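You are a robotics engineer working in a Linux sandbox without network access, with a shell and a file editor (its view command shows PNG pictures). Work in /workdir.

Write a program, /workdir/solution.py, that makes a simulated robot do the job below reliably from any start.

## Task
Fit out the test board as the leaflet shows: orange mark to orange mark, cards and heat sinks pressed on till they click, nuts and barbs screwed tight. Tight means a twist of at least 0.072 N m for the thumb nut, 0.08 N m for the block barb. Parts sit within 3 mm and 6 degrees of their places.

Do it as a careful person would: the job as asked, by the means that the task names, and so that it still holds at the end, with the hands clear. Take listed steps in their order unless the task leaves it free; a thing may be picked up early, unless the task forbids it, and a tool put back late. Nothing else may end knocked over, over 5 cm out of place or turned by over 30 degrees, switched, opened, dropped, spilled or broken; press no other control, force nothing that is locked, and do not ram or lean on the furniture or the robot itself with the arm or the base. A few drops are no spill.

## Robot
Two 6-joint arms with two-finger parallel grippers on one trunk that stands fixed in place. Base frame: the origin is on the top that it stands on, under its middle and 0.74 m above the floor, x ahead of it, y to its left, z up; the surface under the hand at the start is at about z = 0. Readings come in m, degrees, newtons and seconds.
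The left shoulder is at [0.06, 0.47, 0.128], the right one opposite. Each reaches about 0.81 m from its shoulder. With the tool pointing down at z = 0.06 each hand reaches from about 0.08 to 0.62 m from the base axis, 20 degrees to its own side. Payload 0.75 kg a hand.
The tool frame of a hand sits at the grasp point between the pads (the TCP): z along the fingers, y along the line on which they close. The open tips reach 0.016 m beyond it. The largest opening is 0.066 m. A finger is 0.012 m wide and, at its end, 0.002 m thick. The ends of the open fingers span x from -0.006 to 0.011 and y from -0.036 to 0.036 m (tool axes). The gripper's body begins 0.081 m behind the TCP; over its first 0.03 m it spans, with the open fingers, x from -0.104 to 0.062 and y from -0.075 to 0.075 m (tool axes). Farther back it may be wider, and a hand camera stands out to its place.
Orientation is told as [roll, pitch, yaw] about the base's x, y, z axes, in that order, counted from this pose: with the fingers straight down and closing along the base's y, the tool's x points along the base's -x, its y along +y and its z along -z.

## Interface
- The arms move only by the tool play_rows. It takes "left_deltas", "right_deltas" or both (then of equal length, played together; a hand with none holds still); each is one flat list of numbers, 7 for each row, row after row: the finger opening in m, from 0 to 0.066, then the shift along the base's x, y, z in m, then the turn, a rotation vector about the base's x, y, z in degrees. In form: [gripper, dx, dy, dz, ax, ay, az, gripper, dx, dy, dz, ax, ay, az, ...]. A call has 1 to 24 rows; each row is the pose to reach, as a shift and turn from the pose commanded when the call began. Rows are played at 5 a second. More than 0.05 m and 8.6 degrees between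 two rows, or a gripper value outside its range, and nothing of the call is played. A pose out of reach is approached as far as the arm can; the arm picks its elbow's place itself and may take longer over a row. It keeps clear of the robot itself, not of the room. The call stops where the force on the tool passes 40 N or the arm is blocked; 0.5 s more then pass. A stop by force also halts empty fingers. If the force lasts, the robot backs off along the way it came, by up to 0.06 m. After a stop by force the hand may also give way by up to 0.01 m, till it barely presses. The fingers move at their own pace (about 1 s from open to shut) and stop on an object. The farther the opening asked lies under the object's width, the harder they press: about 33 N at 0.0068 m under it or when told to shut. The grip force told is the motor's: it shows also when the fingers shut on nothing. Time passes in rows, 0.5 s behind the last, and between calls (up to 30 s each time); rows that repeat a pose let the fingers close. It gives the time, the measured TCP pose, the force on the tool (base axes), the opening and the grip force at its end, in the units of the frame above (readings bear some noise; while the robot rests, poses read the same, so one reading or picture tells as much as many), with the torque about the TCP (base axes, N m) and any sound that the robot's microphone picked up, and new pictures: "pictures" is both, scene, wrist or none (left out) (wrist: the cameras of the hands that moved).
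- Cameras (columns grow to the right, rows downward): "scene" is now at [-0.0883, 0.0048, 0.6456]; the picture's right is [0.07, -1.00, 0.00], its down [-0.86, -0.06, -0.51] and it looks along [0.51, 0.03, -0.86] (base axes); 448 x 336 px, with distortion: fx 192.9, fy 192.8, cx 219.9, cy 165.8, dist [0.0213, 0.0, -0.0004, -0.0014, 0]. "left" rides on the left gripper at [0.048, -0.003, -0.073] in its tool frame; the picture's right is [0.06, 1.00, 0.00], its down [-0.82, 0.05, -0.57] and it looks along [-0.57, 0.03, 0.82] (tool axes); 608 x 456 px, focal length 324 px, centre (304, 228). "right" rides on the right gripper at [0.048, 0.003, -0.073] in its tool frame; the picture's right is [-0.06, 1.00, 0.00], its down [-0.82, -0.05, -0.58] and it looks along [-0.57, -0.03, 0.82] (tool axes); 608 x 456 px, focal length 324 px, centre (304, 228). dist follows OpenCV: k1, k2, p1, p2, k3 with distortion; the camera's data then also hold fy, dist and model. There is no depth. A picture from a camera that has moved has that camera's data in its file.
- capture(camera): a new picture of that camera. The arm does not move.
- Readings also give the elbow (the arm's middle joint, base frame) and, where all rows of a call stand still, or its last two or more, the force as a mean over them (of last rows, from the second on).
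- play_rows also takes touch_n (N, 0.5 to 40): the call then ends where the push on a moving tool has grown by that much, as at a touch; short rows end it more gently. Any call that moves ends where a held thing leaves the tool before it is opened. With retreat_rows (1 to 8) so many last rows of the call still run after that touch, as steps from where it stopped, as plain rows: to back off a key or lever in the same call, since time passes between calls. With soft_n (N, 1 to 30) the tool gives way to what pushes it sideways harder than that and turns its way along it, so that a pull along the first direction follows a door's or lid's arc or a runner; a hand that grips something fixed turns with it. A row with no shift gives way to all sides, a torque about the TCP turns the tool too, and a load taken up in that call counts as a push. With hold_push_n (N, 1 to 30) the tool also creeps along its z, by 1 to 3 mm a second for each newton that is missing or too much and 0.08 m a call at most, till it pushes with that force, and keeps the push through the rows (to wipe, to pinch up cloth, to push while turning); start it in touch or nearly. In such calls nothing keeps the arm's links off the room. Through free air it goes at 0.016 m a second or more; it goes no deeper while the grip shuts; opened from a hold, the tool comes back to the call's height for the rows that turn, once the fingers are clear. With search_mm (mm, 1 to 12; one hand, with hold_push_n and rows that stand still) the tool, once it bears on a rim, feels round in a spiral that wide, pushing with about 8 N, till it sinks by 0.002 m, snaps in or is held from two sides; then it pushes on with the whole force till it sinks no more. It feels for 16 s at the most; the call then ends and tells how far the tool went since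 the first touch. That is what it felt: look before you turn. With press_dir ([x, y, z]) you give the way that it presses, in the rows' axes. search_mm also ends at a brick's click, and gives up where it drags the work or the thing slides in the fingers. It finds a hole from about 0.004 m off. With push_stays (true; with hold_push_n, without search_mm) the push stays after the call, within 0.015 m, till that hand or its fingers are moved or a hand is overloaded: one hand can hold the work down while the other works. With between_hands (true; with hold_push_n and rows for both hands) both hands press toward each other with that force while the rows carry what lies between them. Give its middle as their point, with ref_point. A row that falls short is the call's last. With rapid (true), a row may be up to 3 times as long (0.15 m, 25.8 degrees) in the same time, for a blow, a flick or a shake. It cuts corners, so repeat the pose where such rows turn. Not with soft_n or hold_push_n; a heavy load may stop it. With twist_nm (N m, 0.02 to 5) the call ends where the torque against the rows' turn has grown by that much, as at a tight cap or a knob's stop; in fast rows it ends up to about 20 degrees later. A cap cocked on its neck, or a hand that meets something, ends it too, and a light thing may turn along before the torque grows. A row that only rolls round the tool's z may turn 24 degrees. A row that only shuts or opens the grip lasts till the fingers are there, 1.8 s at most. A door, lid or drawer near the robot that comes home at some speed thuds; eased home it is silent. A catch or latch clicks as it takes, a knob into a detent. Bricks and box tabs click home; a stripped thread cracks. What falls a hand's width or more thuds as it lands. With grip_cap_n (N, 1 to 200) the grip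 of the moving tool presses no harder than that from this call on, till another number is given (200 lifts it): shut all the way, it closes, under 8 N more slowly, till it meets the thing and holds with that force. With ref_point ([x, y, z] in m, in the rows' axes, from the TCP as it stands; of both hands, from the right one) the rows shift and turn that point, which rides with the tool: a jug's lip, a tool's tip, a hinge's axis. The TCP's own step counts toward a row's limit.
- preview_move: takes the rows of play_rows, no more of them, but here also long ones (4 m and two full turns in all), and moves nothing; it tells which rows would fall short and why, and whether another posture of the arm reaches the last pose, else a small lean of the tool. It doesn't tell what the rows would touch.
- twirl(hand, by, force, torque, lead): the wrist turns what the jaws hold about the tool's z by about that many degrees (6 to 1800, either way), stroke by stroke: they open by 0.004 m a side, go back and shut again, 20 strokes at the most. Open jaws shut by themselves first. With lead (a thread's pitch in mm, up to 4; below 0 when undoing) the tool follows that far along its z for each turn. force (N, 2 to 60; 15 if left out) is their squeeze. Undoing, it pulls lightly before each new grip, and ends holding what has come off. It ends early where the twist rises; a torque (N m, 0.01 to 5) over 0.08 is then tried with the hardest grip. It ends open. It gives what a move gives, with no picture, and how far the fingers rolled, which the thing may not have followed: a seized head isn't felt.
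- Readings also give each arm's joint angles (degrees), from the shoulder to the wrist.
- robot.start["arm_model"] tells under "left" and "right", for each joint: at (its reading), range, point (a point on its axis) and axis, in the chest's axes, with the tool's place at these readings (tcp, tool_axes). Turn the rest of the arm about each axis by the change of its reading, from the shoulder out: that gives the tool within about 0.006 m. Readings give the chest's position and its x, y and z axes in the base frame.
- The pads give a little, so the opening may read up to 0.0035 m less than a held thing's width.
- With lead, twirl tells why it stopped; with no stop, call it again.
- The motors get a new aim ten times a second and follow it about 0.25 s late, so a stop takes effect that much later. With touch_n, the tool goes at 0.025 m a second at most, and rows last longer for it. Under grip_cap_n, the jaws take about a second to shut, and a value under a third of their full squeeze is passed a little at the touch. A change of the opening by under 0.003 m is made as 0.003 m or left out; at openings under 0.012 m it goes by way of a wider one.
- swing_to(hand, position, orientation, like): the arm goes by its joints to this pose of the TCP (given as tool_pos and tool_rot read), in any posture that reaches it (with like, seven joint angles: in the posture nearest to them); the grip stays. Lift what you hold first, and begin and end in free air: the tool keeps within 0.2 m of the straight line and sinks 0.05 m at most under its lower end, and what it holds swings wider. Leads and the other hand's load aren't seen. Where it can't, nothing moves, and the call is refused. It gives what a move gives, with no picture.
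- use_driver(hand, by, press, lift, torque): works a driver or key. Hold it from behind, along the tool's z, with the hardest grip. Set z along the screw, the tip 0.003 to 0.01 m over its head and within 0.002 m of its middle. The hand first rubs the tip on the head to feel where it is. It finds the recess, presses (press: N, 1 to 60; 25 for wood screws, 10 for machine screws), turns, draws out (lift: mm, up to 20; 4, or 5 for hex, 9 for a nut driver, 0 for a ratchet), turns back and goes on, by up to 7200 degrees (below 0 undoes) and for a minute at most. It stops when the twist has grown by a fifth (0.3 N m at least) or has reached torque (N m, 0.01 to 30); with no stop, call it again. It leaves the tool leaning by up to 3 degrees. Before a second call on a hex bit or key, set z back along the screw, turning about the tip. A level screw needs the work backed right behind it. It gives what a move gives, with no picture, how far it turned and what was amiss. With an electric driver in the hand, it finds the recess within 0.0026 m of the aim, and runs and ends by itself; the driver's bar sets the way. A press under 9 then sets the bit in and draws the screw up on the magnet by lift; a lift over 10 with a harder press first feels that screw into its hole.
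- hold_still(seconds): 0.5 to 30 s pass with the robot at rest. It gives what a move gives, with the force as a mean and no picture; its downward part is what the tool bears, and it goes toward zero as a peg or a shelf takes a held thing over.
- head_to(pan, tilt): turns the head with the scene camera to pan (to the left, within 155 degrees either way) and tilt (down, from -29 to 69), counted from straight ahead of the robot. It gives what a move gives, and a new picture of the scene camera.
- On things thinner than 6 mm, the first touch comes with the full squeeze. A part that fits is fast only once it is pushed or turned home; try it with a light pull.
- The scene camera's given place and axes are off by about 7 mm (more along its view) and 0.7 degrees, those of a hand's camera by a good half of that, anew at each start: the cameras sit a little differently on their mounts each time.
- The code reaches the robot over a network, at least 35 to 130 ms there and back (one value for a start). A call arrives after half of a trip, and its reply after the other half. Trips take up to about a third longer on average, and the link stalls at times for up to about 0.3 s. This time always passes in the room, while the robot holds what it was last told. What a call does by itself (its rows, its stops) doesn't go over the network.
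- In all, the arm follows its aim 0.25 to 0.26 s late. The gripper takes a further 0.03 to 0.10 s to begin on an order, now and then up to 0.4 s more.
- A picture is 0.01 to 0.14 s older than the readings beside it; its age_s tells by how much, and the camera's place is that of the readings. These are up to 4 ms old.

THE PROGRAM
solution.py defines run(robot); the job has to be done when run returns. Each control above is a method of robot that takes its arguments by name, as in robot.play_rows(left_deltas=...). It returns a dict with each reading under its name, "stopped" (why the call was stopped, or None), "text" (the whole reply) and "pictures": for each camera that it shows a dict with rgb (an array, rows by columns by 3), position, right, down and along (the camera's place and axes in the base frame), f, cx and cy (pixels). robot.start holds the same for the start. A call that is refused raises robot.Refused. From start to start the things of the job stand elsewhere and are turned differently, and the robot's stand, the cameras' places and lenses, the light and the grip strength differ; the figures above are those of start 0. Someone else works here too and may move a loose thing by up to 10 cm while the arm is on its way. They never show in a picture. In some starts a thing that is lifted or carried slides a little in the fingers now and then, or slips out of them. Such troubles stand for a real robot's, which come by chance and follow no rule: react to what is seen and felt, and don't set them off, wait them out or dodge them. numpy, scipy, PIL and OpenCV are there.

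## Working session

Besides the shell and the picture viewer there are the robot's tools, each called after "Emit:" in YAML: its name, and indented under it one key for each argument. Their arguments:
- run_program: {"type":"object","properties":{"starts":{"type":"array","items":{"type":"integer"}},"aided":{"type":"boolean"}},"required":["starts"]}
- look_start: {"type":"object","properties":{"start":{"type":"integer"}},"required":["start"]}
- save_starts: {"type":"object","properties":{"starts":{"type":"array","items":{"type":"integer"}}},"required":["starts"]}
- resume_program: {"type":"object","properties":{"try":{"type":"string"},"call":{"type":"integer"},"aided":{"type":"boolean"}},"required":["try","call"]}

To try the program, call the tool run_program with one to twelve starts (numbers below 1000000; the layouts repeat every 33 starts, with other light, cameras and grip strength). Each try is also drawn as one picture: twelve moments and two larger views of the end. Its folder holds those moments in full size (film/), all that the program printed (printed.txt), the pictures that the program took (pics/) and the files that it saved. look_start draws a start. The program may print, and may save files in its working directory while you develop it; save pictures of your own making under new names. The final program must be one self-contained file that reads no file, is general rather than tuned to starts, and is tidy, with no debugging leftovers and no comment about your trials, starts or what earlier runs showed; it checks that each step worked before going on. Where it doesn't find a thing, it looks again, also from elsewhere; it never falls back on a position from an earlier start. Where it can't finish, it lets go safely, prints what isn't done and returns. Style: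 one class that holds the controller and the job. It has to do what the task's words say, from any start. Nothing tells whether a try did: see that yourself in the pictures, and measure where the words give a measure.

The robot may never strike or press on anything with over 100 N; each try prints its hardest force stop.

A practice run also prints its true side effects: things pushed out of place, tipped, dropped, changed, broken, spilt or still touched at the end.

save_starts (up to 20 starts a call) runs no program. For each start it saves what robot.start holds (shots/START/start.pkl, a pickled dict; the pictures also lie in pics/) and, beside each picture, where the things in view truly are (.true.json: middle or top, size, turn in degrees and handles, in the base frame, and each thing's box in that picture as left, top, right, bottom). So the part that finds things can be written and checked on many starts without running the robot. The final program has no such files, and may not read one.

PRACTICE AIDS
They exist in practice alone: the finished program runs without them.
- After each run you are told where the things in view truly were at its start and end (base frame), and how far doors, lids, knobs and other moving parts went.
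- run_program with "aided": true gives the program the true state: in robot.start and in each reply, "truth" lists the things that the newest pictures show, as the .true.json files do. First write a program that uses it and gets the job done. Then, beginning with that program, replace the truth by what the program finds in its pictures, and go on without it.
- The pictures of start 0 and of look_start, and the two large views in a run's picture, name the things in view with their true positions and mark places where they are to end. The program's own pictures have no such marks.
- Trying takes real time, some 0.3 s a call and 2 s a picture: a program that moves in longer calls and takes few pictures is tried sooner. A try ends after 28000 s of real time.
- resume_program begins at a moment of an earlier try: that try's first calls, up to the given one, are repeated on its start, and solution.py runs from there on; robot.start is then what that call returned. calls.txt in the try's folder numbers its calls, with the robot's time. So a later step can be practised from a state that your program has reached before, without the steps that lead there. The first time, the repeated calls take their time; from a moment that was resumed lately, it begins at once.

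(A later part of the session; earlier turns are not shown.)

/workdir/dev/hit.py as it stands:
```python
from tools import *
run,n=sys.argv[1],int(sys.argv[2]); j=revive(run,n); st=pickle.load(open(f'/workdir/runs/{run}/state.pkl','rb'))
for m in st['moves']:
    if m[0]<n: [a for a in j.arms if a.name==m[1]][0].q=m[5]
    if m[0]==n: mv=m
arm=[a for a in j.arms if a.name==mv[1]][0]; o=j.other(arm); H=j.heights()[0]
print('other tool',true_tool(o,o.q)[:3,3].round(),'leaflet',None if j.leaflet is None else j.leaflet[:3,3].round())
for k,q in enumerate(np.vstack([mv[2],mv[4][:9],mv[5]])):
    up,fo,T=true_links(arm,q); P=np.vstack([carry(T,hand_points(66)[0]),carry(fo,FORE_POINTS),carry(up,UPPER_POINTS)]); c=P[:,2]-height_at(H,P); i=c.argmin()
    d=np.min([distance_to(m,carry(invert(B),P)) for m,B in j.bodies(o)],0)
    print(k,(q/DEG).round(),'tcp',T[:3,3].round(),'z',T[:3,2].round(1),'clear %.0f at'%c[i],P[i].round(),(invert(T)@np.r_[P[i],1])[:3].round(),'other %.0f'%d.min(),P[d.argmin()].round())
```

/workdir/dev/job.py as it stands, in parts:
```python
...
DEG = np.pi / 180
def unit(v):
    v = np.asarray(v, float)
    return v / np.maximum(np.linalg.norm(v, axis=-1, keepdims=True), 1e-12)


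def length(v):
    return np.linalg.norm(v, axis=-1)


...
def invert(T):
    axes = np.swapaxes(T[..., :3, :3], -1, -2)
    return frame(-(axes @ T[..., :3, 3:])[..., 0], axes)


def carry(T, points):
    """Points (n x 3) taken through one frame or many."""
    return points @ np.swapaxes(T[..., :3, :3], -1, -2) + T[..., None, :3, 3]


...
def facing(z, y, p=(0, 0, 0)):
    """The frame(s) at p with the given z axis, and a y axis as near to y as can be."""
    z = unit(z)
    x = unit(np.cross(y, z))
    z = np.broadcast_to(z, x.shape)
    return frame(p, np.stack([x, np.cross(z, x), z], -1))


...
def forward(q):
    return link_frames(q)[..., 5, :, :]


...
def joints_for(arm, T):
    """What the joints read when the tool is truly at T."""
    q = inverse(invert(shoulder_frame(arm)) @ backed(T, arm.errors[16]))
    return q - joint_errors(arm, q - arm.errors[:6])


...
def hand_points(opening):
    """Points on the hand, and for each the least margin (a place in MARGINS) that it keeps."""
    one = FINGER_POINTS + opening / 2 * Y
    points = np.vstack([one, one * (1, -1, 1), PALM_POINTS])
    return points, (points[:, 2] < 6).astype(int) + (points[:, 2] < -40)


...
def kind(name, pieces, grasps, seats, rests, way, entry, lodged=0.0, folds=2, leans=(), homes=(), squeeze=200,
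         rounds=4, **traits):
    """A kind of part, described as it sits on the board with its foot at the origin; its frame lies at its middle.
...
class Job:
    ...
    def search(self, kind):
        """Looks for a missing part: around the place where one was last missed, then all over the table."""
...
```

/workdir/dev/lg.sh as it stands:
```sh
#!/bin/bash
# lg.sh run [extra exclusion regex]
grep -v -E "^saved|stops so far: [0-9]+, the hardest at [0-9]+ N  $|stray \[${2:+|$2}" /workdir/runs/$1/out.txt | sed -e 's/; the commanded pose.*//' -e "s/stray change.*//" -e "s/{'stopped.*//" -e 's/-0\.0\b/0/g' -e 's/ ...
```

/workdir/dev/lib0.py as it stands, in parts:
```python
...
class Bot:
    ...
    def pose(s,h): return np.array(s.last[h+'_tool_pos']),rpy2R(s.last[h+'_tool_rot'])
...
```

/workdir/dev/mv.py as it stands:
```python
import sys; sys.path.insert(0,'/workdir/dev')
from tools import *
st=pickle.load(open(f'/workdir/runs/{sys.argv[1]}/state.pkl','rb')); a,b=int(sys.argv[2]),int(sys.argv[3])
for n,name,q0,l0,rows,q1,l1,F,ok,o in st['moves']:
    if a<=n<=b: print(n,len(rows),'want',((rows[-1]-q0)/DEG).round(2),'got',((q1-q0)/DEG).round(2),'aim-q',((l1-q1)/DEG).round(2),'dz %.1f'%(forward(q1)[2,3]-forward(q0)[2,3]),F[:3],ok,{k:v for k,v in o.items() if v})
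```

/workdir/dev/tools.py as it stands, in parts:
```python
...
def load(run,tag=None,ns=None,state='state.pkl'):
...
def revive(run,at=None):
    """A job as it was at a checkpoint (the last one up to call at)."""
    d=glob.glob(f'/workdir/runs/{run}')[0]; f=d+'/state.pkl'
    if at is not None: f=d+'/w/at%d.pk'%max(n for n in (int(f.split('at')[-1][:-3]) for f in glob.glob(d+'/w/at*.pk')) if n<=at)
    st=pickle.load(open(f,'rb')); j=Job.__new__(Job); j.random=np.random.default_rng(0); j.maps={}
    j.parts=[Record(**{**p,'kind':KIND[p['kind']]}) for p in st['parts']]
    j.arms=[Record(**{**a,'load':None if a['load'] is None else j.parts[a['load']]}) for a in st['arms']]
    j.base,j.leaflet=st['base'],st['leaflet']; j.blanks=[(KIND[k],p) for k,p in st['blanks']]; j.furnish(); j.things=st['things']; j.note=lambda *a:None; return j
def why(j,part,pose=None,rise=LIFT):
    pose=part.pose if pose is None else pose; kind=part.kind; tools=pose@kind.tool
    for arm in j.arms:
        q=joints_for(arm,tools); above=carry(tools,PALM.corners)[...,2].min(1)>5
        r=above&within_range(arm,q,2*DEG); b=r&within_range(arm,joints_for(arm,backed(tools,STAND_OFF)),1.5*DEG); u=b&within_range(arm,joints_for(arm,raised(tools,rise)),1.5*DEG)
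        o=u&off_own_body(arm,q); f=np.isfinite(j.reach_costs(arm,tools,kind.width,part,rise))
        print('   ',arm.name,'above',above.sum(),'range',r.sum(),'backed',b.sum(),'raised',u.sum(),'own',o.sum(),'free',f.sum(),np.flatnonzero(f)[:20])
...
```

View /workdir/v/a.png

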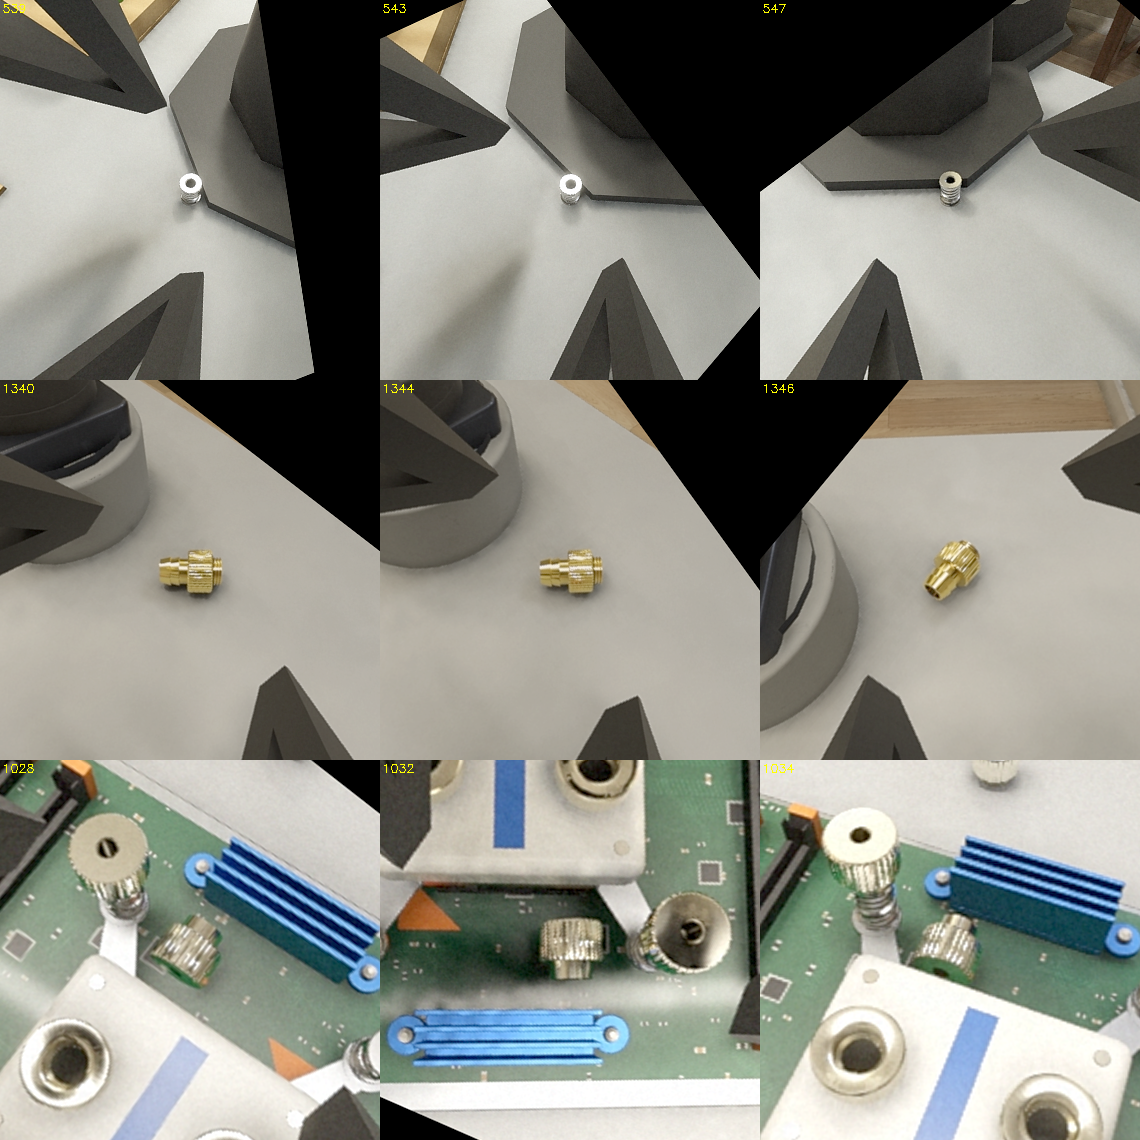

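```bash
cd /workdir/dev; cat > /tmp/a.py <<'E'
from tools import *
import re,collections
D=pickle.load(open('/workdir/runs/008_start0/self.pkl','rb'))
print(collections.Counter(re.sub(r'[-\d.]+','#',d[3])[:200] for d in D).most_common(8))
print(D[1][3]); print(D[3][3])
E
./py /tmp/a.py
```

```text
Traceback (most recent call last):
  File "/tmp/a.py", line 3, in <module>
    D=pickle.load(open('/workdir/runs/008_start0/self.pkl','rb'))
                  ~~~~^^^^^^^^^^^^^^^^^^^^^^^^^^^^^^^^^^^^^^^^^^
FileNotFoundError: [Errno 2] No such file or directory: '/workdir/runs/008_start0/self.pkl'
```

```bash
cd /workdir; find . -name "self*.pkl" | head; ls -t dev/*.py | head -40; ls runs | cut -d_ -f1 | uniq | tr '\n' ' '; df -h /workdir | tail -1
```

```text
./dev/self.pkl
./runs/025_start1/self.pkl
./runs/025_start0/self.pkl
dev/final.py
dev/job.py
dev/e12.py
dev/g6.py
dev/g5.py
dev/lay.py
dev/tools.py
dev/p2.py
dev/x_base.py
dev/q1.py
dev/hit.py
dev/p1.py
dev/e15.py
dev/e14.py
dev/build.py
dev/e11.py
dev/e13.py
dev/g4.py
dev/ed.py
dev/b1.py
dev/g3.py
dev/e10.py
dev/g2.py
dev/s2.py
dev/s1.py
dev/x_self.py
dev/g1.py
dev/x_ins.py
dev/st1.py
dev/mv.py
dev/e9.py
dev/e4.py
dev/e8.py
dev/e7.py
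dev/e6.py
dev/e5.py
dev/e3.py
dev/e2.py
dev/e1.py
dev/lag11.py
002 004 005 006 007 008 009 010 011 012 013 014 015 016 017 018 019 020 021 022 023 024 025 026 027 028 /dev/vda        252G  9.3G   72G  12% /
```

```bash
cd /workdir/dev; cat > /tmp/a.py <<'E'
from tools import *
import re,collections
D=sum([pickle.load(open(f,'rb')) for f in ('/workdir/runs/025_start0/self.pkl','/workdir/runs/025_start1/self.pkl')],[])
print(len(D)); 
for k,v in collections.Counter(re.sub(r'[-\d.]+','#',d[3])[:260] for d in D).most_common(8): print(v,repr(k))
print(D[1][3][:500]); print(D[3][3][:500])
E
./py /tmp/a.py; cat s2.py | head -50
```

```text
1320
591 'every row is in reach'
31 "left hand would fall short: row #, #, #, #, # (row #: the arm would meet the robot's body; short by # m and # degrees; no clear posture reaches the last pose from here)"
26 "left hand would fall short: row #, #, #, #, #, #, #, # (row #: the arm would meet the robot's body; short by # m and # degrees; no clear posture reaches the last pose from here)"
26 "left hand would fall short: row #, #, #, #, #, #, # (row #: the arm would meet the robot's body; short by # m and # degrees; no clear posture reaches the last pose from here)"
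26 "right hand would fall short: row #, #, #, #, # (row #: the arm would meet the robot's body; short by # m and # degrees; no clear posture reaches the last pose from here)"
23 "right hand would fall short: row # (row #: the arm would meet the robot's body; short by # m and # degrees; no clear posture reaches the last pose from here; it does with the tool turned by [#, #, #] degrees about the base axes)"
23 "right hand would fall short: row #, #, #, #, #, # (row #: the arm would meet the robot's body; short by # m and # degrees; no clear posture reaches the last pose from here)"
22 "left hand would fall short: row #, #, #, # (row #: the arm would meet the robot's body; short by # m and # degrees; no clear posture reaches the last pose from here)"
left hand would fall short: row 20, 21, 22, 23 (row 20: the arm would meet the robot's body; short by 0.01 m and 0.0 degrees; no clear posture reaches the last pose from here)
left hand would fall short: row 23 (row 23: the arm would meet the robot's body; short by 0.007 m and 0.0 degrees; no clear posture reaches the last pose from here; it does with the tool turned by [12.0, 27.0, 4.0] degrees about the base axes)
from tools import *
B,OK=pickle.load(open('self.pkl','rb'))
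pts=hand_points(66)[0]
def feats(name,q):
    L=link_frames(q); P=carry(L[...,5,:,:],pts)   # from shoulder
    return P,carry(invert(L[...,1,:,:]),P)
def clear(P,U,R1,H1,R2,R3,H3):
    r=length(P[...,:2]); z=P[...,2]+128
    a=np.maximum(r-R1,z-H1).min(-1); c=np.maximum(r-R3,z-H3).min(-1)
    b=(np.sqrt(U[...,0]**2+U[...,1]**2+(U[...,2]-np.clip(U[...,2],0,300))**2)-R2).min(-1)
    return np.minimum(np.minimum(a,b),c)
Q1=np.array([b[3] for b in B if b[1]<2]); Q0=np.vstack([o[2] for o in OK if o[1]<2])
low=forward(Q0)[:,2,3]+128<70; Q0=Q0[low]; F1=feats(0,Q1); F0=feats(0,Q0); print(len(Q1),len(Q0))
res=[]
for R1 in (108,112,116):
  for H1 in (50,80,110,125):
    for R2 in (70,80,90,100):
      for R3,H3 in ((0,0),(100,150),(105,160),(108,130),(100,170)):
        c1=clear(*F1,R1,H1,R2,R3,H3); c0=clear(*F0,R1,H1,R2,R3,H3); res.append(((c1>0).sum(),(c0<0).sum(),c1.max().round(),R1,H1,R2,R3,H3))
res.sort(key=lambda r:r[0]*40+r[1])
for r in res[:12]: print(r)
for r in sorted(res)[:8]: print(r)
```

```bash
cd /workdir/dev; cat > /tmp/a.py <<'E'
from tools import *
import re,collections
D=sum([pickle.load(open(f,'rb')) for f in ('/workdir/runs/025_start0/self.pkl','/workdir/runs/025_start1/self.pkl')],[])
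pts=hand_points(66)[0]; out=[]; oks=[]
for name,mode,rows,text in D:
    if mode==2: continue
    side=1 if name=='right' else -1
    m=re.search(r"\(row (\d+): the arm would meet the robot's body; short by ([\d.]+) m",text)
    k=int(m.group(1))-1 if m else len(rows)
    if m is None and 'every' not in text: continue
    if k<7: continue
    T=forward(rows[k-1]); 
    if T[2,3]+128>75: continue
    P=carry(T,pts)+(0,0,128); r=length(P[:,:2]); low=P[:,2]<115; i=np.argmin(np.where(low,r,999)); rad=unit(T[:3,3]*(1,1,0))
    rec=(np.degrees(np.arctan2(side*P[i,1],P[i,0])),r[i],P[i,2],length(T[:2,3]),T[2,3]+128,T[:3,2]@rad,*pts[i],abs(T[:3,1]@rad),float(m.group(2))*1000 if m else -1,*(rows[k-1]/DEG))
    (out if m else oks).append(rec)
out=np.array(sorted(out)); print(len(out))
print('az r z | tcp r z | z.rad | point | y.rad | short | q')
for o in out:
    if o[2]<60: print('%5.0f %4.0f %4.0f | %4.0f %4.0f | %5.2f | %4.0f %4.0f %4.0f | %.2f | %2.0f |'%tuple(o[:11]),o[11:].round())
print('ok, innermost'); 
for o in sorted(oks,key=lambda o:o[1])[:12]: print('%5.0f %4.0f %4.0f | %4.0f %4.0f | %5.2f | %4.0f %4.0f %4.0f | %.2f | %2.0f |'%tuple(o[:11]))
E
./py /tmp/a.py
```

```text
359
az r z | tcp r z | z.rad | point | y.rad | short | q
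  -51  110   15 |  146    5 | -0.64 |    8   35   16 | 0.67 |  8 | [ 44.  10. 137.   1.  72. -64.]
  -35  116   18 |  138   31 | -0.49 |    8  -35   16 | 0.31 |  5 | [-34.  -1. 142.   9.  73.  -2.]
  -34  118   30 |  130   24 | -0.77 |   -2  -33   16 | 0.09 |  8 | [  9.  15. 135.   6.  83. 151.]
  -31  125   37 |  138   46 | -0.56 |    8  -33   16 | 0.05 |  4 | [ 43.  -3. 140.   2.  77.  -1.]
  -27  113   25 |  130   59 | -0.49 |    8  -35   16 | 0.07 |  7 | [-58.  16. 137.  22.  93. -62.]
  -24  122   48 |  138   43 | -0.67 |    8   33   16 | 0.12 |  6 | [  2.   5. 136.   5.  82. -24.]
  -23  117   46 |  154   45 | -0.58 |    8  -35   16 | 0.71 | 10 | [-37.   9. 134.  15.  84.  23.]
  -22  117   11 |  138   13 | -0.47 |   -2   35   16 | 0.47 | 10 | [  41.   -1.  145.   -4.   65. -140.]
  -21  119   40 |  146   35 | -0.60 |    8   35   16 | 0.41 |  8 | [  4.   3. 137.   3.  77. -38.]
  -20  124   49 |  138   72 | -0.30 |    8  -33   16 | 0.12 |  3 | [ 11. -16. 144.  14.  77. -23.]
  -17  115    5 |  146   15 | -0.46 |    8   35   16 | 0.56 |  4 | [ 22.   3. 142. -12.  68. -11.]
  -14  120   39 |  154   48 | -0.50 |    8   35   16 | 0.64 |  5 | [ 30.   6. 136. -17.  83.  -5.]
  -14  116   59 |  154   45 | -0.29 |   15   46  -15 | 0.82 | 11 | [  5.   2. 142. -25.  78.  -7.]
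  -13  117   38 |  154   32 | -0.59 |   -2  -35   16 | 0.80 |  7 | [ 22.   6. 136.  -9.  78. 121.]
  -10  115   38 |  154   35 | -0.48 |    8  -35   16 | 0.84 |  8 | [  9.  -2. 140.   2.  72.  70.]
  -10  117   34 |  154   29 | -0.45 |   -2  -35   16 | 0.85 |  9 | [-30.   1. 140.  13.  72.  78.]
   -5  113   54 |  130   55 | -0.81 |    8  -33   16 | 0.10 |  6 | [ 19.  11. 133.   1.  91.   5.]
   -4  111   37 |  130   28 | -0.68 |   -2  -35   16 | 0.31 |  9 | [-29.   8. 138.   6.  79. 134.]
   -2  116   34 |  130   45 | -0.32 |    8  -33   16 | 0.17 |  3 | [ 13. -17. 149.   1.  67.   9.]
   -1  111   16 |  146   22 | -0.42 |   -2  -35   16 | 0.82 |  9 | [ 10.   0. 143. -14.  69. 147.]
   -0  112   59 |  146   53 | -0.62 |   -2  -35   16 | 0.69 |  5 | [ -6.   1. 136.  -1.  82. 120.]
    3  116   22 |  154   26 | -0.38 |    8   35   16 | 0.81 |  5 | [  9.  -4. 143.  -9.  66. -43.]
    6  107   53 |  218   52 |  0.38 | -104   25  -96 | 0.50 |  8 | [  5.   1. 151. -58.  69. -69.]
    7  118   43 |  154   30 | -0.26 |   15   46  -15 | 0.75 |  3 | [  6.  -2. 145. -22.  69.  -6.]
    8  116   32 |  138   56 | -0.50 |    8  -35   16 | 0.27 |  3 | [ -9.   4. 138.  18.  85. -29.]
    9  112   23 |  138   22 | -0.64 |   -2   35   16 | 0.51 |  5 | [   1.    6.  138.    2.   75. -145.]
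   10  109   40 |  138   55 | -0.54 |    8   35   16 | 0.46 | 11 | [ 22.   4. 138. -16.  85.  10.]
   10  112   43 |  138   52 | -0.32 |    8  -35   16 | 0.49 | 10 | [ -1. -17. 146.   3.  69.  24.]
   12  111   37 |  138   56 | -0.57 |    8  -35   16 | 0.38 | 10 | [-27.   9. 136.  17.  89. -22.]
   13  112   43 |  122   25 | -0.18 |  -13   33  -24 | 0.25 | 11 | [ 10. -18. 155.  15.  60. 162.]
   13  118   46 |  154   44 | -0.45 |    8   35   16 | 0.74 |  5 | [  3.  -5. 140.   3.  72. -63.]
   14  119   33 |  146   42 | -0.30 |    9  -36   14 | 0.53 |  5 | [-12. -13. 146.   7.  66.  18.]
   15  118   52 |  154   42 | -0.59 |    8  -35   16 | 0.68 |  6 | [ -1.   4. 135.  -7.  80.  76.]
   15  114   30 |  130   49 | -0.60 |    8  -33   16 | 0.08 |  8 | [ 13.   2. 139.  10.  82. -23.]
   16  116   21 |  138   38 | -0.38 |    8   35   16 | 0.34 |  5 | [ 20.  -7. 145. -12.  71.   6.]
   17  110   18 |  146   11 | -0.50 |   -2   35   16 | 0.80 | 11 | [  2.   5. 141. -11.  69. -86.]
   17  119   53 |  138   56 | -0.57 |    8  -33   16 | 0.22 |  5 | [ 34.  -4. 139.  -1.  80.  18.]
   18  118   36 |  130   52 | -0.32 |    8  -33   16 | 0.10 |  7 | [-10. -18. 148.   5.  70.  -5.]
   26  115   17 |  154   13 | -0.47 |    8  -35   16 | 0.81 |  9 | [ -6.   7. 140. -15.  70. 101.]
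   31  118   44 |  146   56 | -0.36 |    8   35   16 | 0.51 |  9 | [ 34. -11. 143. -11.  74. -10.]
   32  116   49 |  154   50 | -0.43 |    8  -35   16 | 0.79 | 11 | [-34.  -7. 140.   5.  73.  51.]
   37  117   24 |  130   38 | -0.66 |    8   33   16 | 0.02 |  4 | [-43.   5. 138.  -6.  81.  16.]
   41  116   42 |  138   52 | -0.38 |    8   35   16 | 0.35 | 11 | [-50. -13. 144.  -4.  72. -14.]
   44  115   10 |  122   18 | -0.39 |   -2  -33   16 | 0.13 | 10 | [ 21.  -9. 150.   4.  63. 162.]
   49  119   54 |  138   49 | -0.78 |    8  -33   16 | 0.17 |  6 | [ 66.  11. 132.  -1.  89.  20.]
   53  112   31 |  130   27 | -0.76 |    8  -33   16 | 0.14 | 11 | [ 71.  12. 135.  -2.  82.  20.]
   56  114   40 |  138   50 | -0.30 |    8   35   16 | 0.45 |  9 | [ 47. -17. 147.  -4.  68. -20.]
   56  105    5 |  114   22 | -0.74 |   -2   33   16 | 0.00 |  5 | [ 65.  11. 139.   4.  79. 165.]
   62  117   41 |  154   50 | -0.38 |    8  -35   16 | 0.77 |  4 | [ 40.   1. 139.  20.  79.  12.]
   72  112   47 |  146   44 | -0.30 |   12  -40   -0 | 0.70 |  6 | [ 63.  -9. 145.  15.  70.  15.]
   85  107   47 |  122   52 | -0.46 |    8  -33   16 | 0.16 |  9 | [-64. -12. 145.  -3.  74.  17.]
   92  113   37 |  146   24 | -0.46 |    8  -35   16 | 0.63 |  7 | [-58.  10. 139. -20.  78.  95.]
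ok, innermost
   47   65  113 |  138   47 |  0.08 |   66   22  -72 | 0.18 | -1 |
  -56   67  115 |  138   60 |  0.13 |   66  -22  -66 | 0.03 | -1 |
   41   69  109 |  194   22 |  0.25 | -104   25 -116 | 0.43 | -1 |
   21   71  114 |  154   60 |  0.23 |   66  -22  -72 | 0.20 | -1 |
   51   73  102 |  138   30 |  0.00 |   66   22  -72 | 0.05 | -1 |
   87   75  111 |  162   73 |  0.37 |   66   22  -66 | 0.08 | -1 |
   -8   76  108 |  186   28 |  0.23 | -104  -25 -103 | 0.58 | -1 |
   20   77  102 |  178   13 |  0.13 | -104   25 -103 | 0.58 | -1 |
  -50   77   87 |  146   20 | -0.01 |   66  -22  -66 | 0.27 | -1 |
  -80   77  106 |  194   44 |  0.31 | -104   25 -103 | 0.49 | -1 |
    7   78  111 |  154   50 |  0.15 |   66  -22  -72 | 0.11 | -1 |
   88   81   95 |  146   23 |  0.02 |   66   22  -72 | 0.01 | -1 |
```

```bash
cd /workdir/dev; cat > /tmp/a.py <<'E'
from tools import *
for run,n,name in (('028_start48',539,'mounting spring'),('028_start41',1340,'block barb'),('028_start53',1028,'thumb nut')):
    j=revive(run); part=[p for p in j.parts if p.kind.name==name and p.seat is None]
    for p in part:
        print(run,p.pose[:3,3].round(),p.failures); why(j,p)
        if p.failures>5:
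            for a in j.arms:
                q=joints_for(a,facing(unit(unit((a.shoulder[:3,3]-p.pose[:3,3])*(1,1,0))*0.5-Z),Y,p.pose[:3,3])); T=forward(q); print(a.name,'read r',length(T[:2,3]).round(),'true r',length((a.shoulder[:3,3]-p.pose[:3,3])[:2]).round(),(q/DEG).round(), a.errors[10:13].round())
E
./py /tmp/a.py
```

```text
028_start48 [-189. -396.    8.] 16
    left above 222 range 0 backed 0 raised 0 own 0 free 0 []
    right above 222 range 48 backed 48 raised 48 own 0 free 0 []
left read r 512.0 true r 843.0 [-86.  76.  11.   1. 121. -88.] [5. 1. 1.]
right read r 108.0 true r 116.0 [ 59.  -5. 151.  -2.  63.  57.] [-0.  0. -1.]
028_start41 [-271.   19.   10.] 16
    left above 53 range 0 backed 0 raised 0 own 0 free 0 []
    right above 53 range 0 backed 0 raised 0 own 0 free 0 []
left read r 386.0 true r 387.0 [-102.   34.   87.   -1.   85. -105.] [-6. -2.  1.]
right read r 522.0 true r 569.0 [ 98.  73.  11.   4. 119.  98.] [-0.  1.  0.]
028_start53 [-137.  -34.    9.] 0
    left above 227 range 66 backed 62 raised 62 own 62 free 23 [ 83 132 133 134 135 136 144 146 147 240 243 244 245 316 317 447 448 449 456 458]
    right above 227 range 74 backed 70 raised 70 own 70 free 27 [ 69  70  80  81  82  83 132 133 134 144 187 188 199 200 201 240 243 331 332 403]
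028_start53 [-44. -17.  24.] 29
    left above 75 range 40 backed 35 raised 35 own 35 free 0 []
    right above 75 range 34 backed 31 raised 31 own 31 free 0 []
left read r 503.0 true r 502.0 [-67.  64.  27.   1. 117. -66.] [-1.  3.  2.]
right read r 510.0 true r 520.0 [ 68.  72.  11.  -3. 124.  64.] [ 0. -0.  0.]
```

```bash
cd /workdir/dev; ./lg.sh 028_start41 'spiral|stroke|regrip|  other|press' | awk '/===== block barb/,/GAVE/' | grep -v -E "grip \[|arrived|settled" | cut -c1-190 | head -50; cat > /tmp/a.py <<'E'
from tools import *
j=revive('028_start41',200)
for p in j.parts:
    if not p.kind.folds: print(p.kind.name,(invert(j.base)@p.pose)[:3,3].round(), p.pose[:3,3].round())
V,st=load('028_start41'); last=None
for v in V:
    b=[tuple((np.array(t['centre'])*1000).round()) for t in v.truth if t['name']=='block barb']
    for x in b:
        if x[0]<150 and x!=last and abs(x[1]-94)<130: print(v.n,x); last=x
E
./py /tmp/a.py
```

```text
===== block barb t 1713.4
 search block barb [0. 0. 0.]
1057 doubtful False mounting spring at [39.9 69.4 20.4] up [-0.05 -0.18 0.98] true [44. 41. 38.] yaw -55.0 tilt 0 0.64 0.48 0.32
1061 doubtful False mounting spring at [128.6 28.6 28. ] up [0.03 0.08 1. ] true [44. 41. 38.] yaw -55.0 tilt 0 0.46 0.51 0.25
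1065 doubtful False mounting spring at [ 45.4 -29.7 23. ] up [ 0.01 -0.14 0.99] true [ 44. -39. 38.] yaw -161.0 tilt 0 0.48 0.47 0.29
1069 doubtful False mounting spring at [-14.9 -60.5 22.1] up [0.39 0.17 0.91] true [-44. -39. 38.] yaw 114.0 tilt 0 0.58 0.48 0.28
1073 doubtful False mounting spring at [115.3 72.5 23.6] up [0.08 0.14 0.99] true [44. 41. 38.] yaw -55.0 tilt 0 0.40 0.35 0.30
1078 doubtful False mounting spring at [ 127.4 -113.6 31.5] up [-0.93 0.04 0.36] true [ 44. -39. 38.] yaw -161.0 tilt 0 0.59 0.61 0.34
1083 doubtful False thumb nut at [-85.3 -73. 39.7] up [ 0.98 0.14 -0.13] true [-44. -40. 55.] yaw -83.0 tilt 0 0.41 0.42 0.25
1087 doubtful False thumb nut at [107.3 117.5 36.4] up [-1. -0.06 0.04] true [44. 40. 55.] yaw -122.0 tilt 0 0.39 0.44 0.23
1092 doubtful False mounting spring at [ 85. -108.2 32.6] up [ 0.9 0.43 -0.04] true [ 44. -39. 38.] yaw -161.0 tilt 0 0.58 0.53 0.34
1097 doubtful False mounting spring at [69.7 95.9 18.6] up [ 0.99 -0.02 -0.11] true [44. 41. 38.] yaw -55.0 tilt 0 0.37 0.49 0.30
1101 doubtful False mounting spring at [-85.1 66.1 35. ] up [-0.99 -0.07 0.12] true [-44. 40. 38.] yaw -98.0 tilt 0 0.39 0.40 0.25
1105 doubtful False mounting spring at [-40.6 74.1 25.9] up [-1. 0.01 0.08] true [-44. 40. 38.] yaw -98.0 tilt 0 0.39 0.41 0.31
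1158 doubtful False mounting spring at [-247.9 1.2 4.6] up [-0.97 0.09 -0.23] 0.40 0.50 0.38
1162 doubtful True block barb at [-271. 19.4 9.7] up [-1. 0. -0.] true [-271. 19. 10.] yaw -130.0 tilt 90 0.46 0.52 0.78
1167 examined 0.51 [0 0 -0.8 | 0 0 0] 5.46 right block barb at [-158.4 -216.4 9.7] up [-1. 0. -0.] true [-158. -217. 10.] yaw -62.0 tilt 90 0.44 0.66 0.91
 take block barb right 276 lean 38 w 19.6 fits False
1170 stand-off [-0.4 -0.5 -0.1 | -0.9 0.7 0] 0.49 
1174 closed -1.60 33.20 
1180 put [1.0 0 0.3 | -0.4 -0.4 0.4] 
1189 examined 0.43 [0 0 -0.5 | 0 0 0] 0.16 right block barb at [ 191.9 -278.4 14.5] up [ 0. -0. 1.] true [ 192. -278. 14.] yaw 139.0 tilt 0 0.56 0.57 0.95
 take block barb right 34 lean 0 w 19.6 fits True
1192 stand-off [0.3 -0.1 0.1 | 0 -0.5 0] 0.52 
1198 closed -1.00 32.80 
1209 aimed [0.2 1.3 9.0 | 0.2 0 -1.1] 
1210 dipped [0.2 0.4 3.8 | -0.3 0.2 -1.1] [ 0.1 -0.2 9.1] 
1210 lodged 3.82 
 1236 play_rows stopped in row 11 (right hand): the torque grew by the amount asked
 1246 play_rows stopped in row 3 (right hand): the torque grew by the amount asked
1246 tighten False 5.91 [-0.2 0. 0. ] [0.7 3. 2.9] 18.30 
1256 verified [0.4 0.7 -0.1 | 0.2 0.4 0.1] 0.49 proud -0.09 block barb at [ 0.4 -21.3 60. ] up [ 0. -0.01 1. ] true [ 0. -21. 60.] yaw 25.0 tilt 0 
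===== block barb t 2118.6
1262 examined 0.40 [0 0 0.2 | 0 0 0] inf left block barb at [-270.8 19.4 9.7] up [-1. 0. -0.] true [-271. 19. 10.] yaw -130.0 tilt 90 0.43 0.50 0.75
Setback: no grasp gets the block barb fitted.
1268 examined 0.48 [0 0 0.4 | 0 0 0] inf left block barb at [-270.9 19.4 9.7] up [-1. -0. -0.] true [-271. 19. 10.] yaw -130.0 tilt 90 0.55 0.58 0.80
Setback: no grasp gets the block barb fitted.
1274 examined 0.45 [0 0 -0.1 | 0 0 0] inf left block barb at [-270.9 19.4 9.7] up [-1. -0. -0.] true [-271. 19. 10.] yaw -130.0 tilt 90 0.47 0.52 0.81
Setback: no grasp gets the block barb fitted.
1280 examined 0.46 [0 0 -0.2 | 0 0 0] inf left block barb at [-270.9 19.4 9.7] up [-1. -0. -0.] true [-271. 19. 10.] yaw -130.0 tilt 90 0.45 0.48 0.82
Setback: no grasp gets the block barb fitted.
1286 examined 0.49 [0 0 -0.2 | 0 0 0] inf left block barb at [-271.1 19.1 9.7] up [-1. 0. -0.] true [-271. 19. 10.] yaw -130.0 tilt 90 0.44 0.56 0.88
Setback: no grasp gets the block barb fitted.
1292 examined 0.46 [0 0 0 | 0 0 0] inf left block barb at [-270.9 19.3 9.7] up [-1. 0. -0.] true [-271. 19. 10.] yaw -130.0 tilt 90 0.49 0.57 0.80
Setback: no grasp gets the block barb fitted.
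1298 examined 0.43 [0 0 0 | 0 0 0] inf left block barb at [-270.8 19.3 9.7] up [-1. 0. -0.] true [-271. 19. 10.] yaw -130.0 tilt 90 0.47 0.50 0.80
Setback: no grasp gets the block barb fitted.
1304 examined 0.45 [0 0 0.1 | 0 0 0] inf left block barb at [-270.8 19.1 9.7] up [-1. 0. -0.] true [-271. 19. 10.] yaw -130.0 tilt 90 0.48 0.53 0.81
Setback: no grasp gets the block barb fitted.
1310 examined 0.48 [0 0 0.2 | 0 0 0] inf left block barb at [-271. 19.3 9.7] up [-1. -0. -0.] true [-271. 19. 10.] yaw -130.0 tilt 90 0.51 0.57 0.79
thumb nut [ 68. -65.   9.] [-177. -138.    9.]
mounting spring [ 219. -106.   13.] [ -27. -179.   13.]
thumb nut [351. -92.   8.] [ 106. -165.    8.]
mounting spring [420.  16.   9.] [174. -58.   9.]
thumb nut [291. -88.   8.] [  45. -161.    8.]
mounting spring [404. -76.   9.] [ 159. -149.    9.]
mounting spring [153.  -5.  15.] [-92. -78.  15.]
thumb nut [ 290. -230.   14.] [  44. -304.   14.]
block barb [  87. -144.   10.] [-159. -217.   10.]
8 (np.float64(71.0), np.float64(62.0), np.float64(10.0))
102 (np.float64(-18.0), np.float64(94.0), np.float64(10.0))
```

```bash
cd /workdir/dev; cat > /tmp/a.py <<'E'
from tools import *
for d in sorted(glob.glob('/workdir/runs/02[2-8]_start*')):
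    fs=sorted(glob.glob(d+'/w/*.pkl'),key=lambda f:int(os.path.basename(f)[:-4]))
    if len(fs)<40: continue
    seen={}; loads=[]
    for f in fs:
        m=pickle.load(open(f,'rb'))
        if m['load']: loads.append((m['n'],m['load'][0]))
        for t in m['truth']:
            c=np.array(t['centre'])*1000; L=seen.setdefault(t['name'],[])
            for e in L:
                if length(e[0]-c)<6: e[2]=m['n']; break
            else: L.append([c,m['n'],m['n']])
    out=[]
    for name,L in seen.items():
        for c,a,b in L:
            for c0,a0,b0 in L:
                if b0<a and 15<length((c-c0)[:2])<125 and c[2]<45 and c0[2]<45 and a0<120 and not any(nm==name and b0-3<=n<=a+3 for n,nm in loads): out.append('%s %s@%d -> %s@%d'%(name,c0.round(),b0,c.round(),a))
    print(d[14:],len(fs),out[:3])
E
./py /tmp/a.py
```

```text
022_start0 183 []
022_start1 96 []
022_start12 76 []
022_start20 154 []
022_start4 109 []
022_start7 75 []
024_start1 53 []
024_start12 72 []
024_start4 126 []
024_start7 47 []
026_start1 791 ['processor [ 242. -209.   12.]@1389 -> [ 270. -216.   11.]@1391']
026_start12 44 []
027_start11 299 []
027_start14 365 ['block barb [ 177. -327.   10.]@151 -> [ 166. -267.   10.]@156']
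027_start2 329 []
027_start20 312 ['mounting spring [ 164. -286.    9.]@95 -> [ 138. -359.    9.]@97']
027_start23 335 ['thumb nut [491. 111.   8.]@691 -> [487.  -3.   8.]@704']
027_start5 371 []
027_start6 236 []
027_start8 173 []
028_start35 324 ['processor [ 273. -123.   13.]@137 -> [ 271. -138.   10.]@154', 'square heat sink [ 60. 333.   8.]@227 -> [-19. 280.   8.]@229']
028_start36 266 []
028_start38 295 []
028_start41 382 ['block barb [71. 62. 10.]@100 -> [-18.  94.  10.]@102']
028_start46 306 []
028_start47 295 []
028_start48 164 ['mounting spring [ 401. -182.    9.]@330 -> [ 419. -234.    9.]@333']
028_start53 352 []
028_start56 392 ['thumb nut [447.  16.   8.]@489 -> [429.  63.   8.]@511', 'block barb [155.  18.  10.]@101 -> [94. 90. 10.]@103', 'block barb [404. -39.  10.]@489 -> [373. -38.  10.]@511']
028_start62 281 []
```

```bash
cd /workdir/dev; ./lg.sh 028_start53 'spiral|stroke|regrip|  other|press' | awk '/===== graphics/,0' | cut -c1-200 | head -60; echo; ./lg.sh 028_start35 'spiral|stroke|regrip|  other|press' | awk '/===== processor/,/===== long/' | cut -c1-200 | head -60
```

```text
===== graphics card t 2387.1
1438 examined 0.72 [0 0 0.6 | 0 0 0] 6.01 left graphics card at [242.3 368.1 8.3] up [1. 0. 0.] 1.10
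 take graphics card left 67 lean 0 w 50 fits False
1441 stand-off [0.3 0.1 -0.3 | 0.1 -0.1 0] 0.67 
1443 arrived [-0.7 -0.1 0.5 | -0.1 -0.2 0.1] 
1443 settled [-0.7 -0.1 0.5 | -0.1 -0.2 0.1] 
1445 closed -1.70 33.30 
1447 grip [0 0.7 0 | 0.1 -0.1 -0.3] 0.61 [0.3 0.7 -0.4 | 0.1 -0.1 -0.3] False 
 hand over from left
1451 grip [0 0 0 | 0.3 0.1 0] 0.46 [0.4 0.7 -0.4 | 0.3 0 -0.3] True 
 take graphics card right 8 lean 39 w 16.5 fits True
1454 stand-off [2.1 0.5 -0.3 | 0.2 0.3 0.3] 0.65 
1456 arrived [0.5 1.3 -3.0 | 0.1 0 0.2] 
1462 settled [-0.8 0.5 0.2 | -0.7 -0.2 0.1] 
1464 closed -0.20 33.20 
1469 grip [-0.1 0.3 0.2 | 0 0.4 -0.3] 0.75 [0.6 0.3 0.6 | 0 0.2 -0.3] False 
1475 grip [2.0 -0.1 -0.5 | 0.3 -0.1 0.3] 0.49 [2.6 0.1 0.1 | 0.3 0.1 0] True 
1478 grip [-0.3 -0.2 -0.2 | 0.3 -0.3 0.3] 0.50 [2.3 -0.1 -0.1 | 0.6 -0.2 0.3] True 
1482 aimed [0.7 -0.1 16.9 | -0.3 0.3 0] 
1483 dipped [-0.4 -0.5 5.8 | -1.0 1.0 -0.1] [-3.7 -3.6 -0.2] 
1484 lowered [0.4 -0.2 2.6 | -0.9 0.9 0] [-6.6 -9.3 4.9] 
1486 grip [0.4 -0.5 0.1 | 0.8 0.2 0.5] 0.49 [2.7 -0.6 0 | 1.4 0 0.8] True 
1486 lodged 2.67 
 1488 play_rows heard: snap 
1499 verified [-0.5 0.2 4.3 | -0.9 0.2 0.2] 0.51 proud 5.48 graphics card at [126.1 10.2 52.3] up [-0. -0.02 1. ] 
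1527 verified [0.6 -0.6 4.0 | -0.6 -2.2 0.1] 0.50 proud 5.18 graphics card at [127.2 9.4 52. ] up [ 0.04 -0.01 1. ] 
1555 verified [-0.1 0 0.8 | 0 0.4 0.3] 0.59 proud 0.94 graphics card at [126.5 10. 48.8] up [-0.01 -0. 1. ] 
LEFT [('thumb nut', 2)]

===== processor t 180.7
 99 examined 0.63 [0 0 0 | 0 0 0] 0.39 left processor at [ -29.6 -247.8 11.9] up [-0.16 -0.16 0.97] true [ -30. -248. 13.] yaw -5.0 tilt 13 1.14
 take processor left 10 lean 13 w 38.5 fits True
 102 stand-off [-0.1 0 0.4 | -0.6 -0.9 -0.1] 0.69 
 104 arrived [-1.3 0.4 -5.6 | 0.3 0.3 -0.1] 
Setback: the fingers do not get around the processor.
 112 examined 0.67 [0 0 0 | 0 0 0] 0.47 left processor at [ -29.6 -247.7 11.9] up [-0.16 -0.18 0.97] true [ -30. -248. 13.] yaw -5.0 tilt 13 1.19
 take processor left 10 lean 14 w 38.5 fits True
 115 stand-off [-0.2 0.2 0.5 | -0.5 -0.2 -0.2] 0.64 
 117 arrived [0.5 0.3 -1.5 | 0.1 0 0] 
 123 settled [-1.8 -1.6 2.0 | 0.4 -1.3 0.3] 
 125 closed 5.70 17.60 
Setback: the fingers missed the processor.
 134 examined 0.66 [0 0 0 | 0 0 0] 0.55 left processor at [ -31. -245.8 12. ] up [-0.16 -0.12 0.98] true [ -31. -246. 12.] yaw -5.0 tilt 12 1.12
 take processor left 10 lean 12 w 38.5 fits True
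 137 stand-off [-0.2 0.4 0 | -0.5 -1.8 0.5] 0.71 
 139 arrived [0.3 -0.1 -3.4 | 0 0 -0.1] 
 145 settled [-0.1 -0.1 -1.9 | 0 0.1 -0.2] 
 147 closed -38.50 17.90 
Setback: the fingers missed the processor.
 156 examined 0.60 [0 0 0 | 0 0 0] 5.54 right processor at [ -32. -263.3 9.5] up [-0.01 0.19 0.98] true [ -32. -263. 10.] yaw -6.0 tilt 11 1.07
 take processor right 18 lean 33 w 38.5 fits True
 160 stand-off [0.1 0.2 0.3 | 0.3 -0.1 0] 0.69 
 162 arrived [0.4 -0.2 0.6 | 0 0.1 -0.1] 
 163 settled [-0.4 -0.2 0.1 | -0.3 -0.1 0.3] 
 165 closed -0.40 17.40 
 167 grip [-0.1 0.1 0 | 0.1 0.3 0] 0.73 [0.2 0.1 0.1 | 0.1 0.1 0] False 
 171 grip [-0.4 -0.1 0.3 | -0.6 0.3 -0.2] 0.64 [-0.2 0 0.4 | -0.4 0.4 -0.2] True 
 174 grip [0 0 -0.2 | -0.2 0.8 0] 0.66 [-0.2 0 0.2 | -0.6 1.2 -0.2] True 
 178 aimed [0.4 0.5 7.3 | 0.8 -0.2 0.1] 
 179 dipped [0.1 0.3 0.8 | 0.6 -0.1 0] [-1.2 -1.3 5.3] 
 179 lodged 0.75 
 189 verified [-0.1 -0.1 -0.3 | -0.4 -0.5 -0.3] 0.68 proud 0.02 processor at [-0.1 -0.1 19.5] up [ 0.01 -0.01 1. ] true [ 0. 0. 20.] yaw -90.0 tilt 0 
===== long heat sink t 322.2
```

```bash
cd /workdir/dev; ./py mv.py 028_start35 103 104;  ./py mv.py 028_start35 116 123; ./py mv.py 028_start35 138 145; ./py hit.py 028_start35 139 | tail -1;  ./lg.sh 028_start53 'spiral|stroke|regrip|  other' | awk '/1486 lodged/,0' | cut -c1-200 | head -50
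```

```text
103 6 want [ 0.43  3.47 -0.26 -0.05 -3.01  0.21] got [ 0.59  3.36 -1.15 -0.17 -2.29  0.17] aim-q [-0.11 -1.28  0.6   0.15 -0.9   0.09] dz -28.1 [-3.6 11.2  0.6] True {}
104 5 want [-0.12  0.59  0.7   0.11 -1.01  0.04] got [-0.07  0.22  0.42  0.27 -0.76  0.04] aim-q [-0.03 -1.    0.08 -0.1  -0.53  0.07] dz -4.3 [-4.1 11.5 -0.5] True {}
116 5 want [ 0.42  2.91 -0.62  0.08 -2.6  -0.16] got [ 0.42  2.88 -0.9   0.06 -2.28 -0.29] aim-q [-0.   -1.58  0.25  0.09 -0.68  0.17] dz -24.3 [-3.3  7.8 -0.6] True {}
117 4 want [ 0.04  0.51  0.08  0.02 -0.61  0.14] got [-0.02  0.35  0.13  0.06 -0.61  0.02] aim-q [ 0.06 -1.44 -0.03  0.03 -0.42  0.18] dz -4.1 [-2.6  8.1 -0.8] True {}
118 3 want [ 1.06  0.    0.   -2.    0.    1.95] got [ 1.04  0.04  0.09 -1.6  -0.19  1.53] aim-q [ 0.04 -1.6  -0.07 -0.34 -0.23  0.51] dz -1.3 [ 0.3 -1.1 -0.4] True {}
119 3 want [-0.46  0.    0.    0.    0.   -0.48] got [-0.55 -0.14  0.2  -0.12 -0.18 -0.23] aim-q [ 0.11 -1.42 -0.18  0.09 -0.24 -0.07] dz 0.5 [ 1.4 -1.7 -0.9] True {}
120 3 want [ 0.36  0.    0.   -0.71  0.21  0.25] got [ 0.19 -0.19  0.84 -0.64 -0.53  0.22] aim-q [ 0.2  -1.37 -0.83 -0.1   0.32  0.16] dz -2.7 [-0.6  3.2 -1.4] True {}
121 3 want [-0.65  0.   -0.23  2.    0.   -1.54] got [-0.7   0.14 -0.17  1.9  -0.18 -1.34] aim-q [ 0.11 -1.7  -0.05  0.07 -0.14 -0.06] dz 0.2 [ 2.8 -9.6  0.1] True {}
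122 3 want [ 0.    0.   -0.33  0.67  0.53 -0.25] got [ 0.03 -0.09 -0.38  0.8   0.44 -0.33] aim-q [ 0.05 -1.48  0.05 -0.13 -0.22  0.17] dz 3.2 [ 2.6 -7.3  1.3] True {}
123 3 want [ 0.77  0.    0.   -2.    0.18  1.58] got [ 0.74 -0.01  0.5  -1.96 -0.17  1.34] aim-q [ 0.1  -1.55 -0.49 -0.09  0.05  0.35] dz -3.4 [-0.9  3.8 -1. ] True {}
138 5 want [ 0.19  3.44 -1.02 -0.02 -2.42 -0.17] got [ 0.12  3.23 -0.58 -0.   -2.5  -0.25] aim-q [ 0.07 -1.26 -0.78 -0.03  0.13  0.1 ] dz -29.8 [-0.5  1.7  0. ] True {}
139 4 want [ 0.09  0.67 -0.58 -0.02 -0.23  0.08] got [ 0.07  0.62 -1.14 -0.04  0.43  0.01] aim-q [ 0.04 -1.38  0.13  0.   -0.6   0.11] dz -0.3 [-2.9  8.2 -1.7] True {}
140 3 want [ 0.    0.    0.66  0.   -0.74  0.  ] got [-0.02  0.03  0.41  0.05 -0.34 -0.06] aim-q [ 0.05 -1.45 -0.08 -0.06 -0.43  0.11] dz -2.5 [-3.1  8.7 -0.8] True {}
141 3 want [ 0.82  0.    0.   -2.    0.    1.46] got [ 1.   -0.15  0.04 -2.05  0.05  1.5 ] aim-q [-0.16 -1.26 -0.32  0.02 -0.16  0.02] dz 1.1 [ 0.6 -3.7 -0.2] True {}
142 3 want [-0.96  0.    0.44  2.   -0.63 -1.36] got [-0.97  0.15  0.24  1.72 -0.45 -1.15] aim-q [ 0.   -1.57 -0.08  0.28 -0.3  -0.17] dz -2.5 [-2.   6.7 -2.4] True {}
143 3 want [ 0.    0.    0.    0.37 -0.16 -0.26] got [-0.03  0.04  0.19  0.31 -0.42 -0.36] aim-q [ 0.02 -1.46 -0.43  0.11  0.11  0.11] dz -1.2 [ 0.8 -0.1 -1.4] True {}
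144 3 want [ 0.    0.   -0.34  0.12  0.52  0.  ] got [ 0.03 -0.16 -0.29  0.11  0.72  0.03] aim-q [-0.04 -1.25 -0.3   0.08 -0.3  -0.  ] dz 3.0 [-2.6  9.5 -0.1] True {}
145 3 want [ 0.    0.    0.28  0.   -0.47  0.  ] got [-0.    0.14 -0.37 -0.02  0.15 -0.08] aim-q [-0.01 -1.55  0.39  0.09 -0.75  0.11] dz 0.6 [-2.6  8.3 -0.7] True {}
5 [-71.  58.  34.   3.  76. -67.] tcp [ -30. -243.   31.] z [ 0.1 -0.2 -1. ] clear 4 at [ -33. -211.    9.] [ 8. 35. 16.] other 257 [ -68. -303.  113.]
1486 lodged 2.67 
1487 press 8 [0.7 0.1 8.6] -0.41 False 
 1488 play_rows heard: snap 
1488 press 12 [-0.1 -2. 12.9] -1.52 True 
1499 verified [-0.5 0.2 4.3 | -0.9 0.2 0.2] 0.51 proud 5.48 graphics card at [126.1 10.2 52.3] up [-0. -0.02 1. ] 
1508 press 8 [ 1.3 2.1 13.5] 0.00 False 
1509 press 12 [-3.6 -4.5 10. ] 0.01 False 
1510 press 16 [-0.4 -0.8 13.5] 0.01 False 
1511 press 20 [ 3.3 2.6 17.5] -0.07 False 
1512 press 24 [ 4. 3.3 18.2] -0.07 False 
1513 press 28 [ 2.8 2.4 19.4] -0.07 False 
1514 press 32 [ 2.7 1.6 23.4] -0.17 False 
1515 press 36 [ 0.2 -1.5 24.2] -0.17 False 
1516 press 40 [ 0.3 -1. 25.7] -0.17 False 
1517 press 44 [-1. -1.9 26.4] -0.17 False 
1518 press 48 [-6. -5.8 25. ] -0.08 False 
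1519 press 52 [-1.6 -2.1 31.3] -0.18 False 
1520 press 56 [ 1. 0.6 35.3] -0.18 False 
1527 verified [0.6 -0.6 4.0 | -0.6 -2.2 0.1] 0.50 proud 5.18 graphics card at [127.2 9.4 52. ] up [ 0.04 -0.01 1. ] 
1533 press 8 [3.4 3.7 9.5] -0.10 False 
1534 press 12 [-3. -3.1 9.4] -0.09 False 
1535 press 16 [-0.3 0.1 12.2] -0.19 False 
1536 press 20 [-1.8 -0.5 12.4] -0.18 False 
1537 press 24 [ 4.5 4.8 17.4] -0.19 False 
1538 press 28 [ 4.4 5.2 19.4] -0.17 False 
1539 press 32 [ 4.8 4.2 22. ] -0.26 False 
1540 press 36 [-2.1 -0.8 20. ] -0.27 False 
1541 press 40 [ 3.8 3.8 24.4] -0.27 False 
1542 press 44 [-1.2 0.7 21.2] -0.27 False 
1543 press 48 [ 4.1 5.7 27.2] -0.27 False 
1544 press 52 [ 3.3 4.4 31.5] -0.37 False 
1545 press 56 [ 1.1 2.3 31.6] -0.37 False 
1546 press 60 [-0.8 -0.1 33.2] -0.37 False 
1547 press 64 [-3.1 -1.9 33.4] -0.37 False 
1548 press 68 [ 0.8 2.7 37.4] -0.36 False 
1555 verified [-0.1 0 0.8 | 0 0.4 0.3] 0.59 proud 0.94 graphics card at [126.5 10. 48.8] up [-0.01 -0. 1. ] 
LEFT [('thumb nut', 2)]
```

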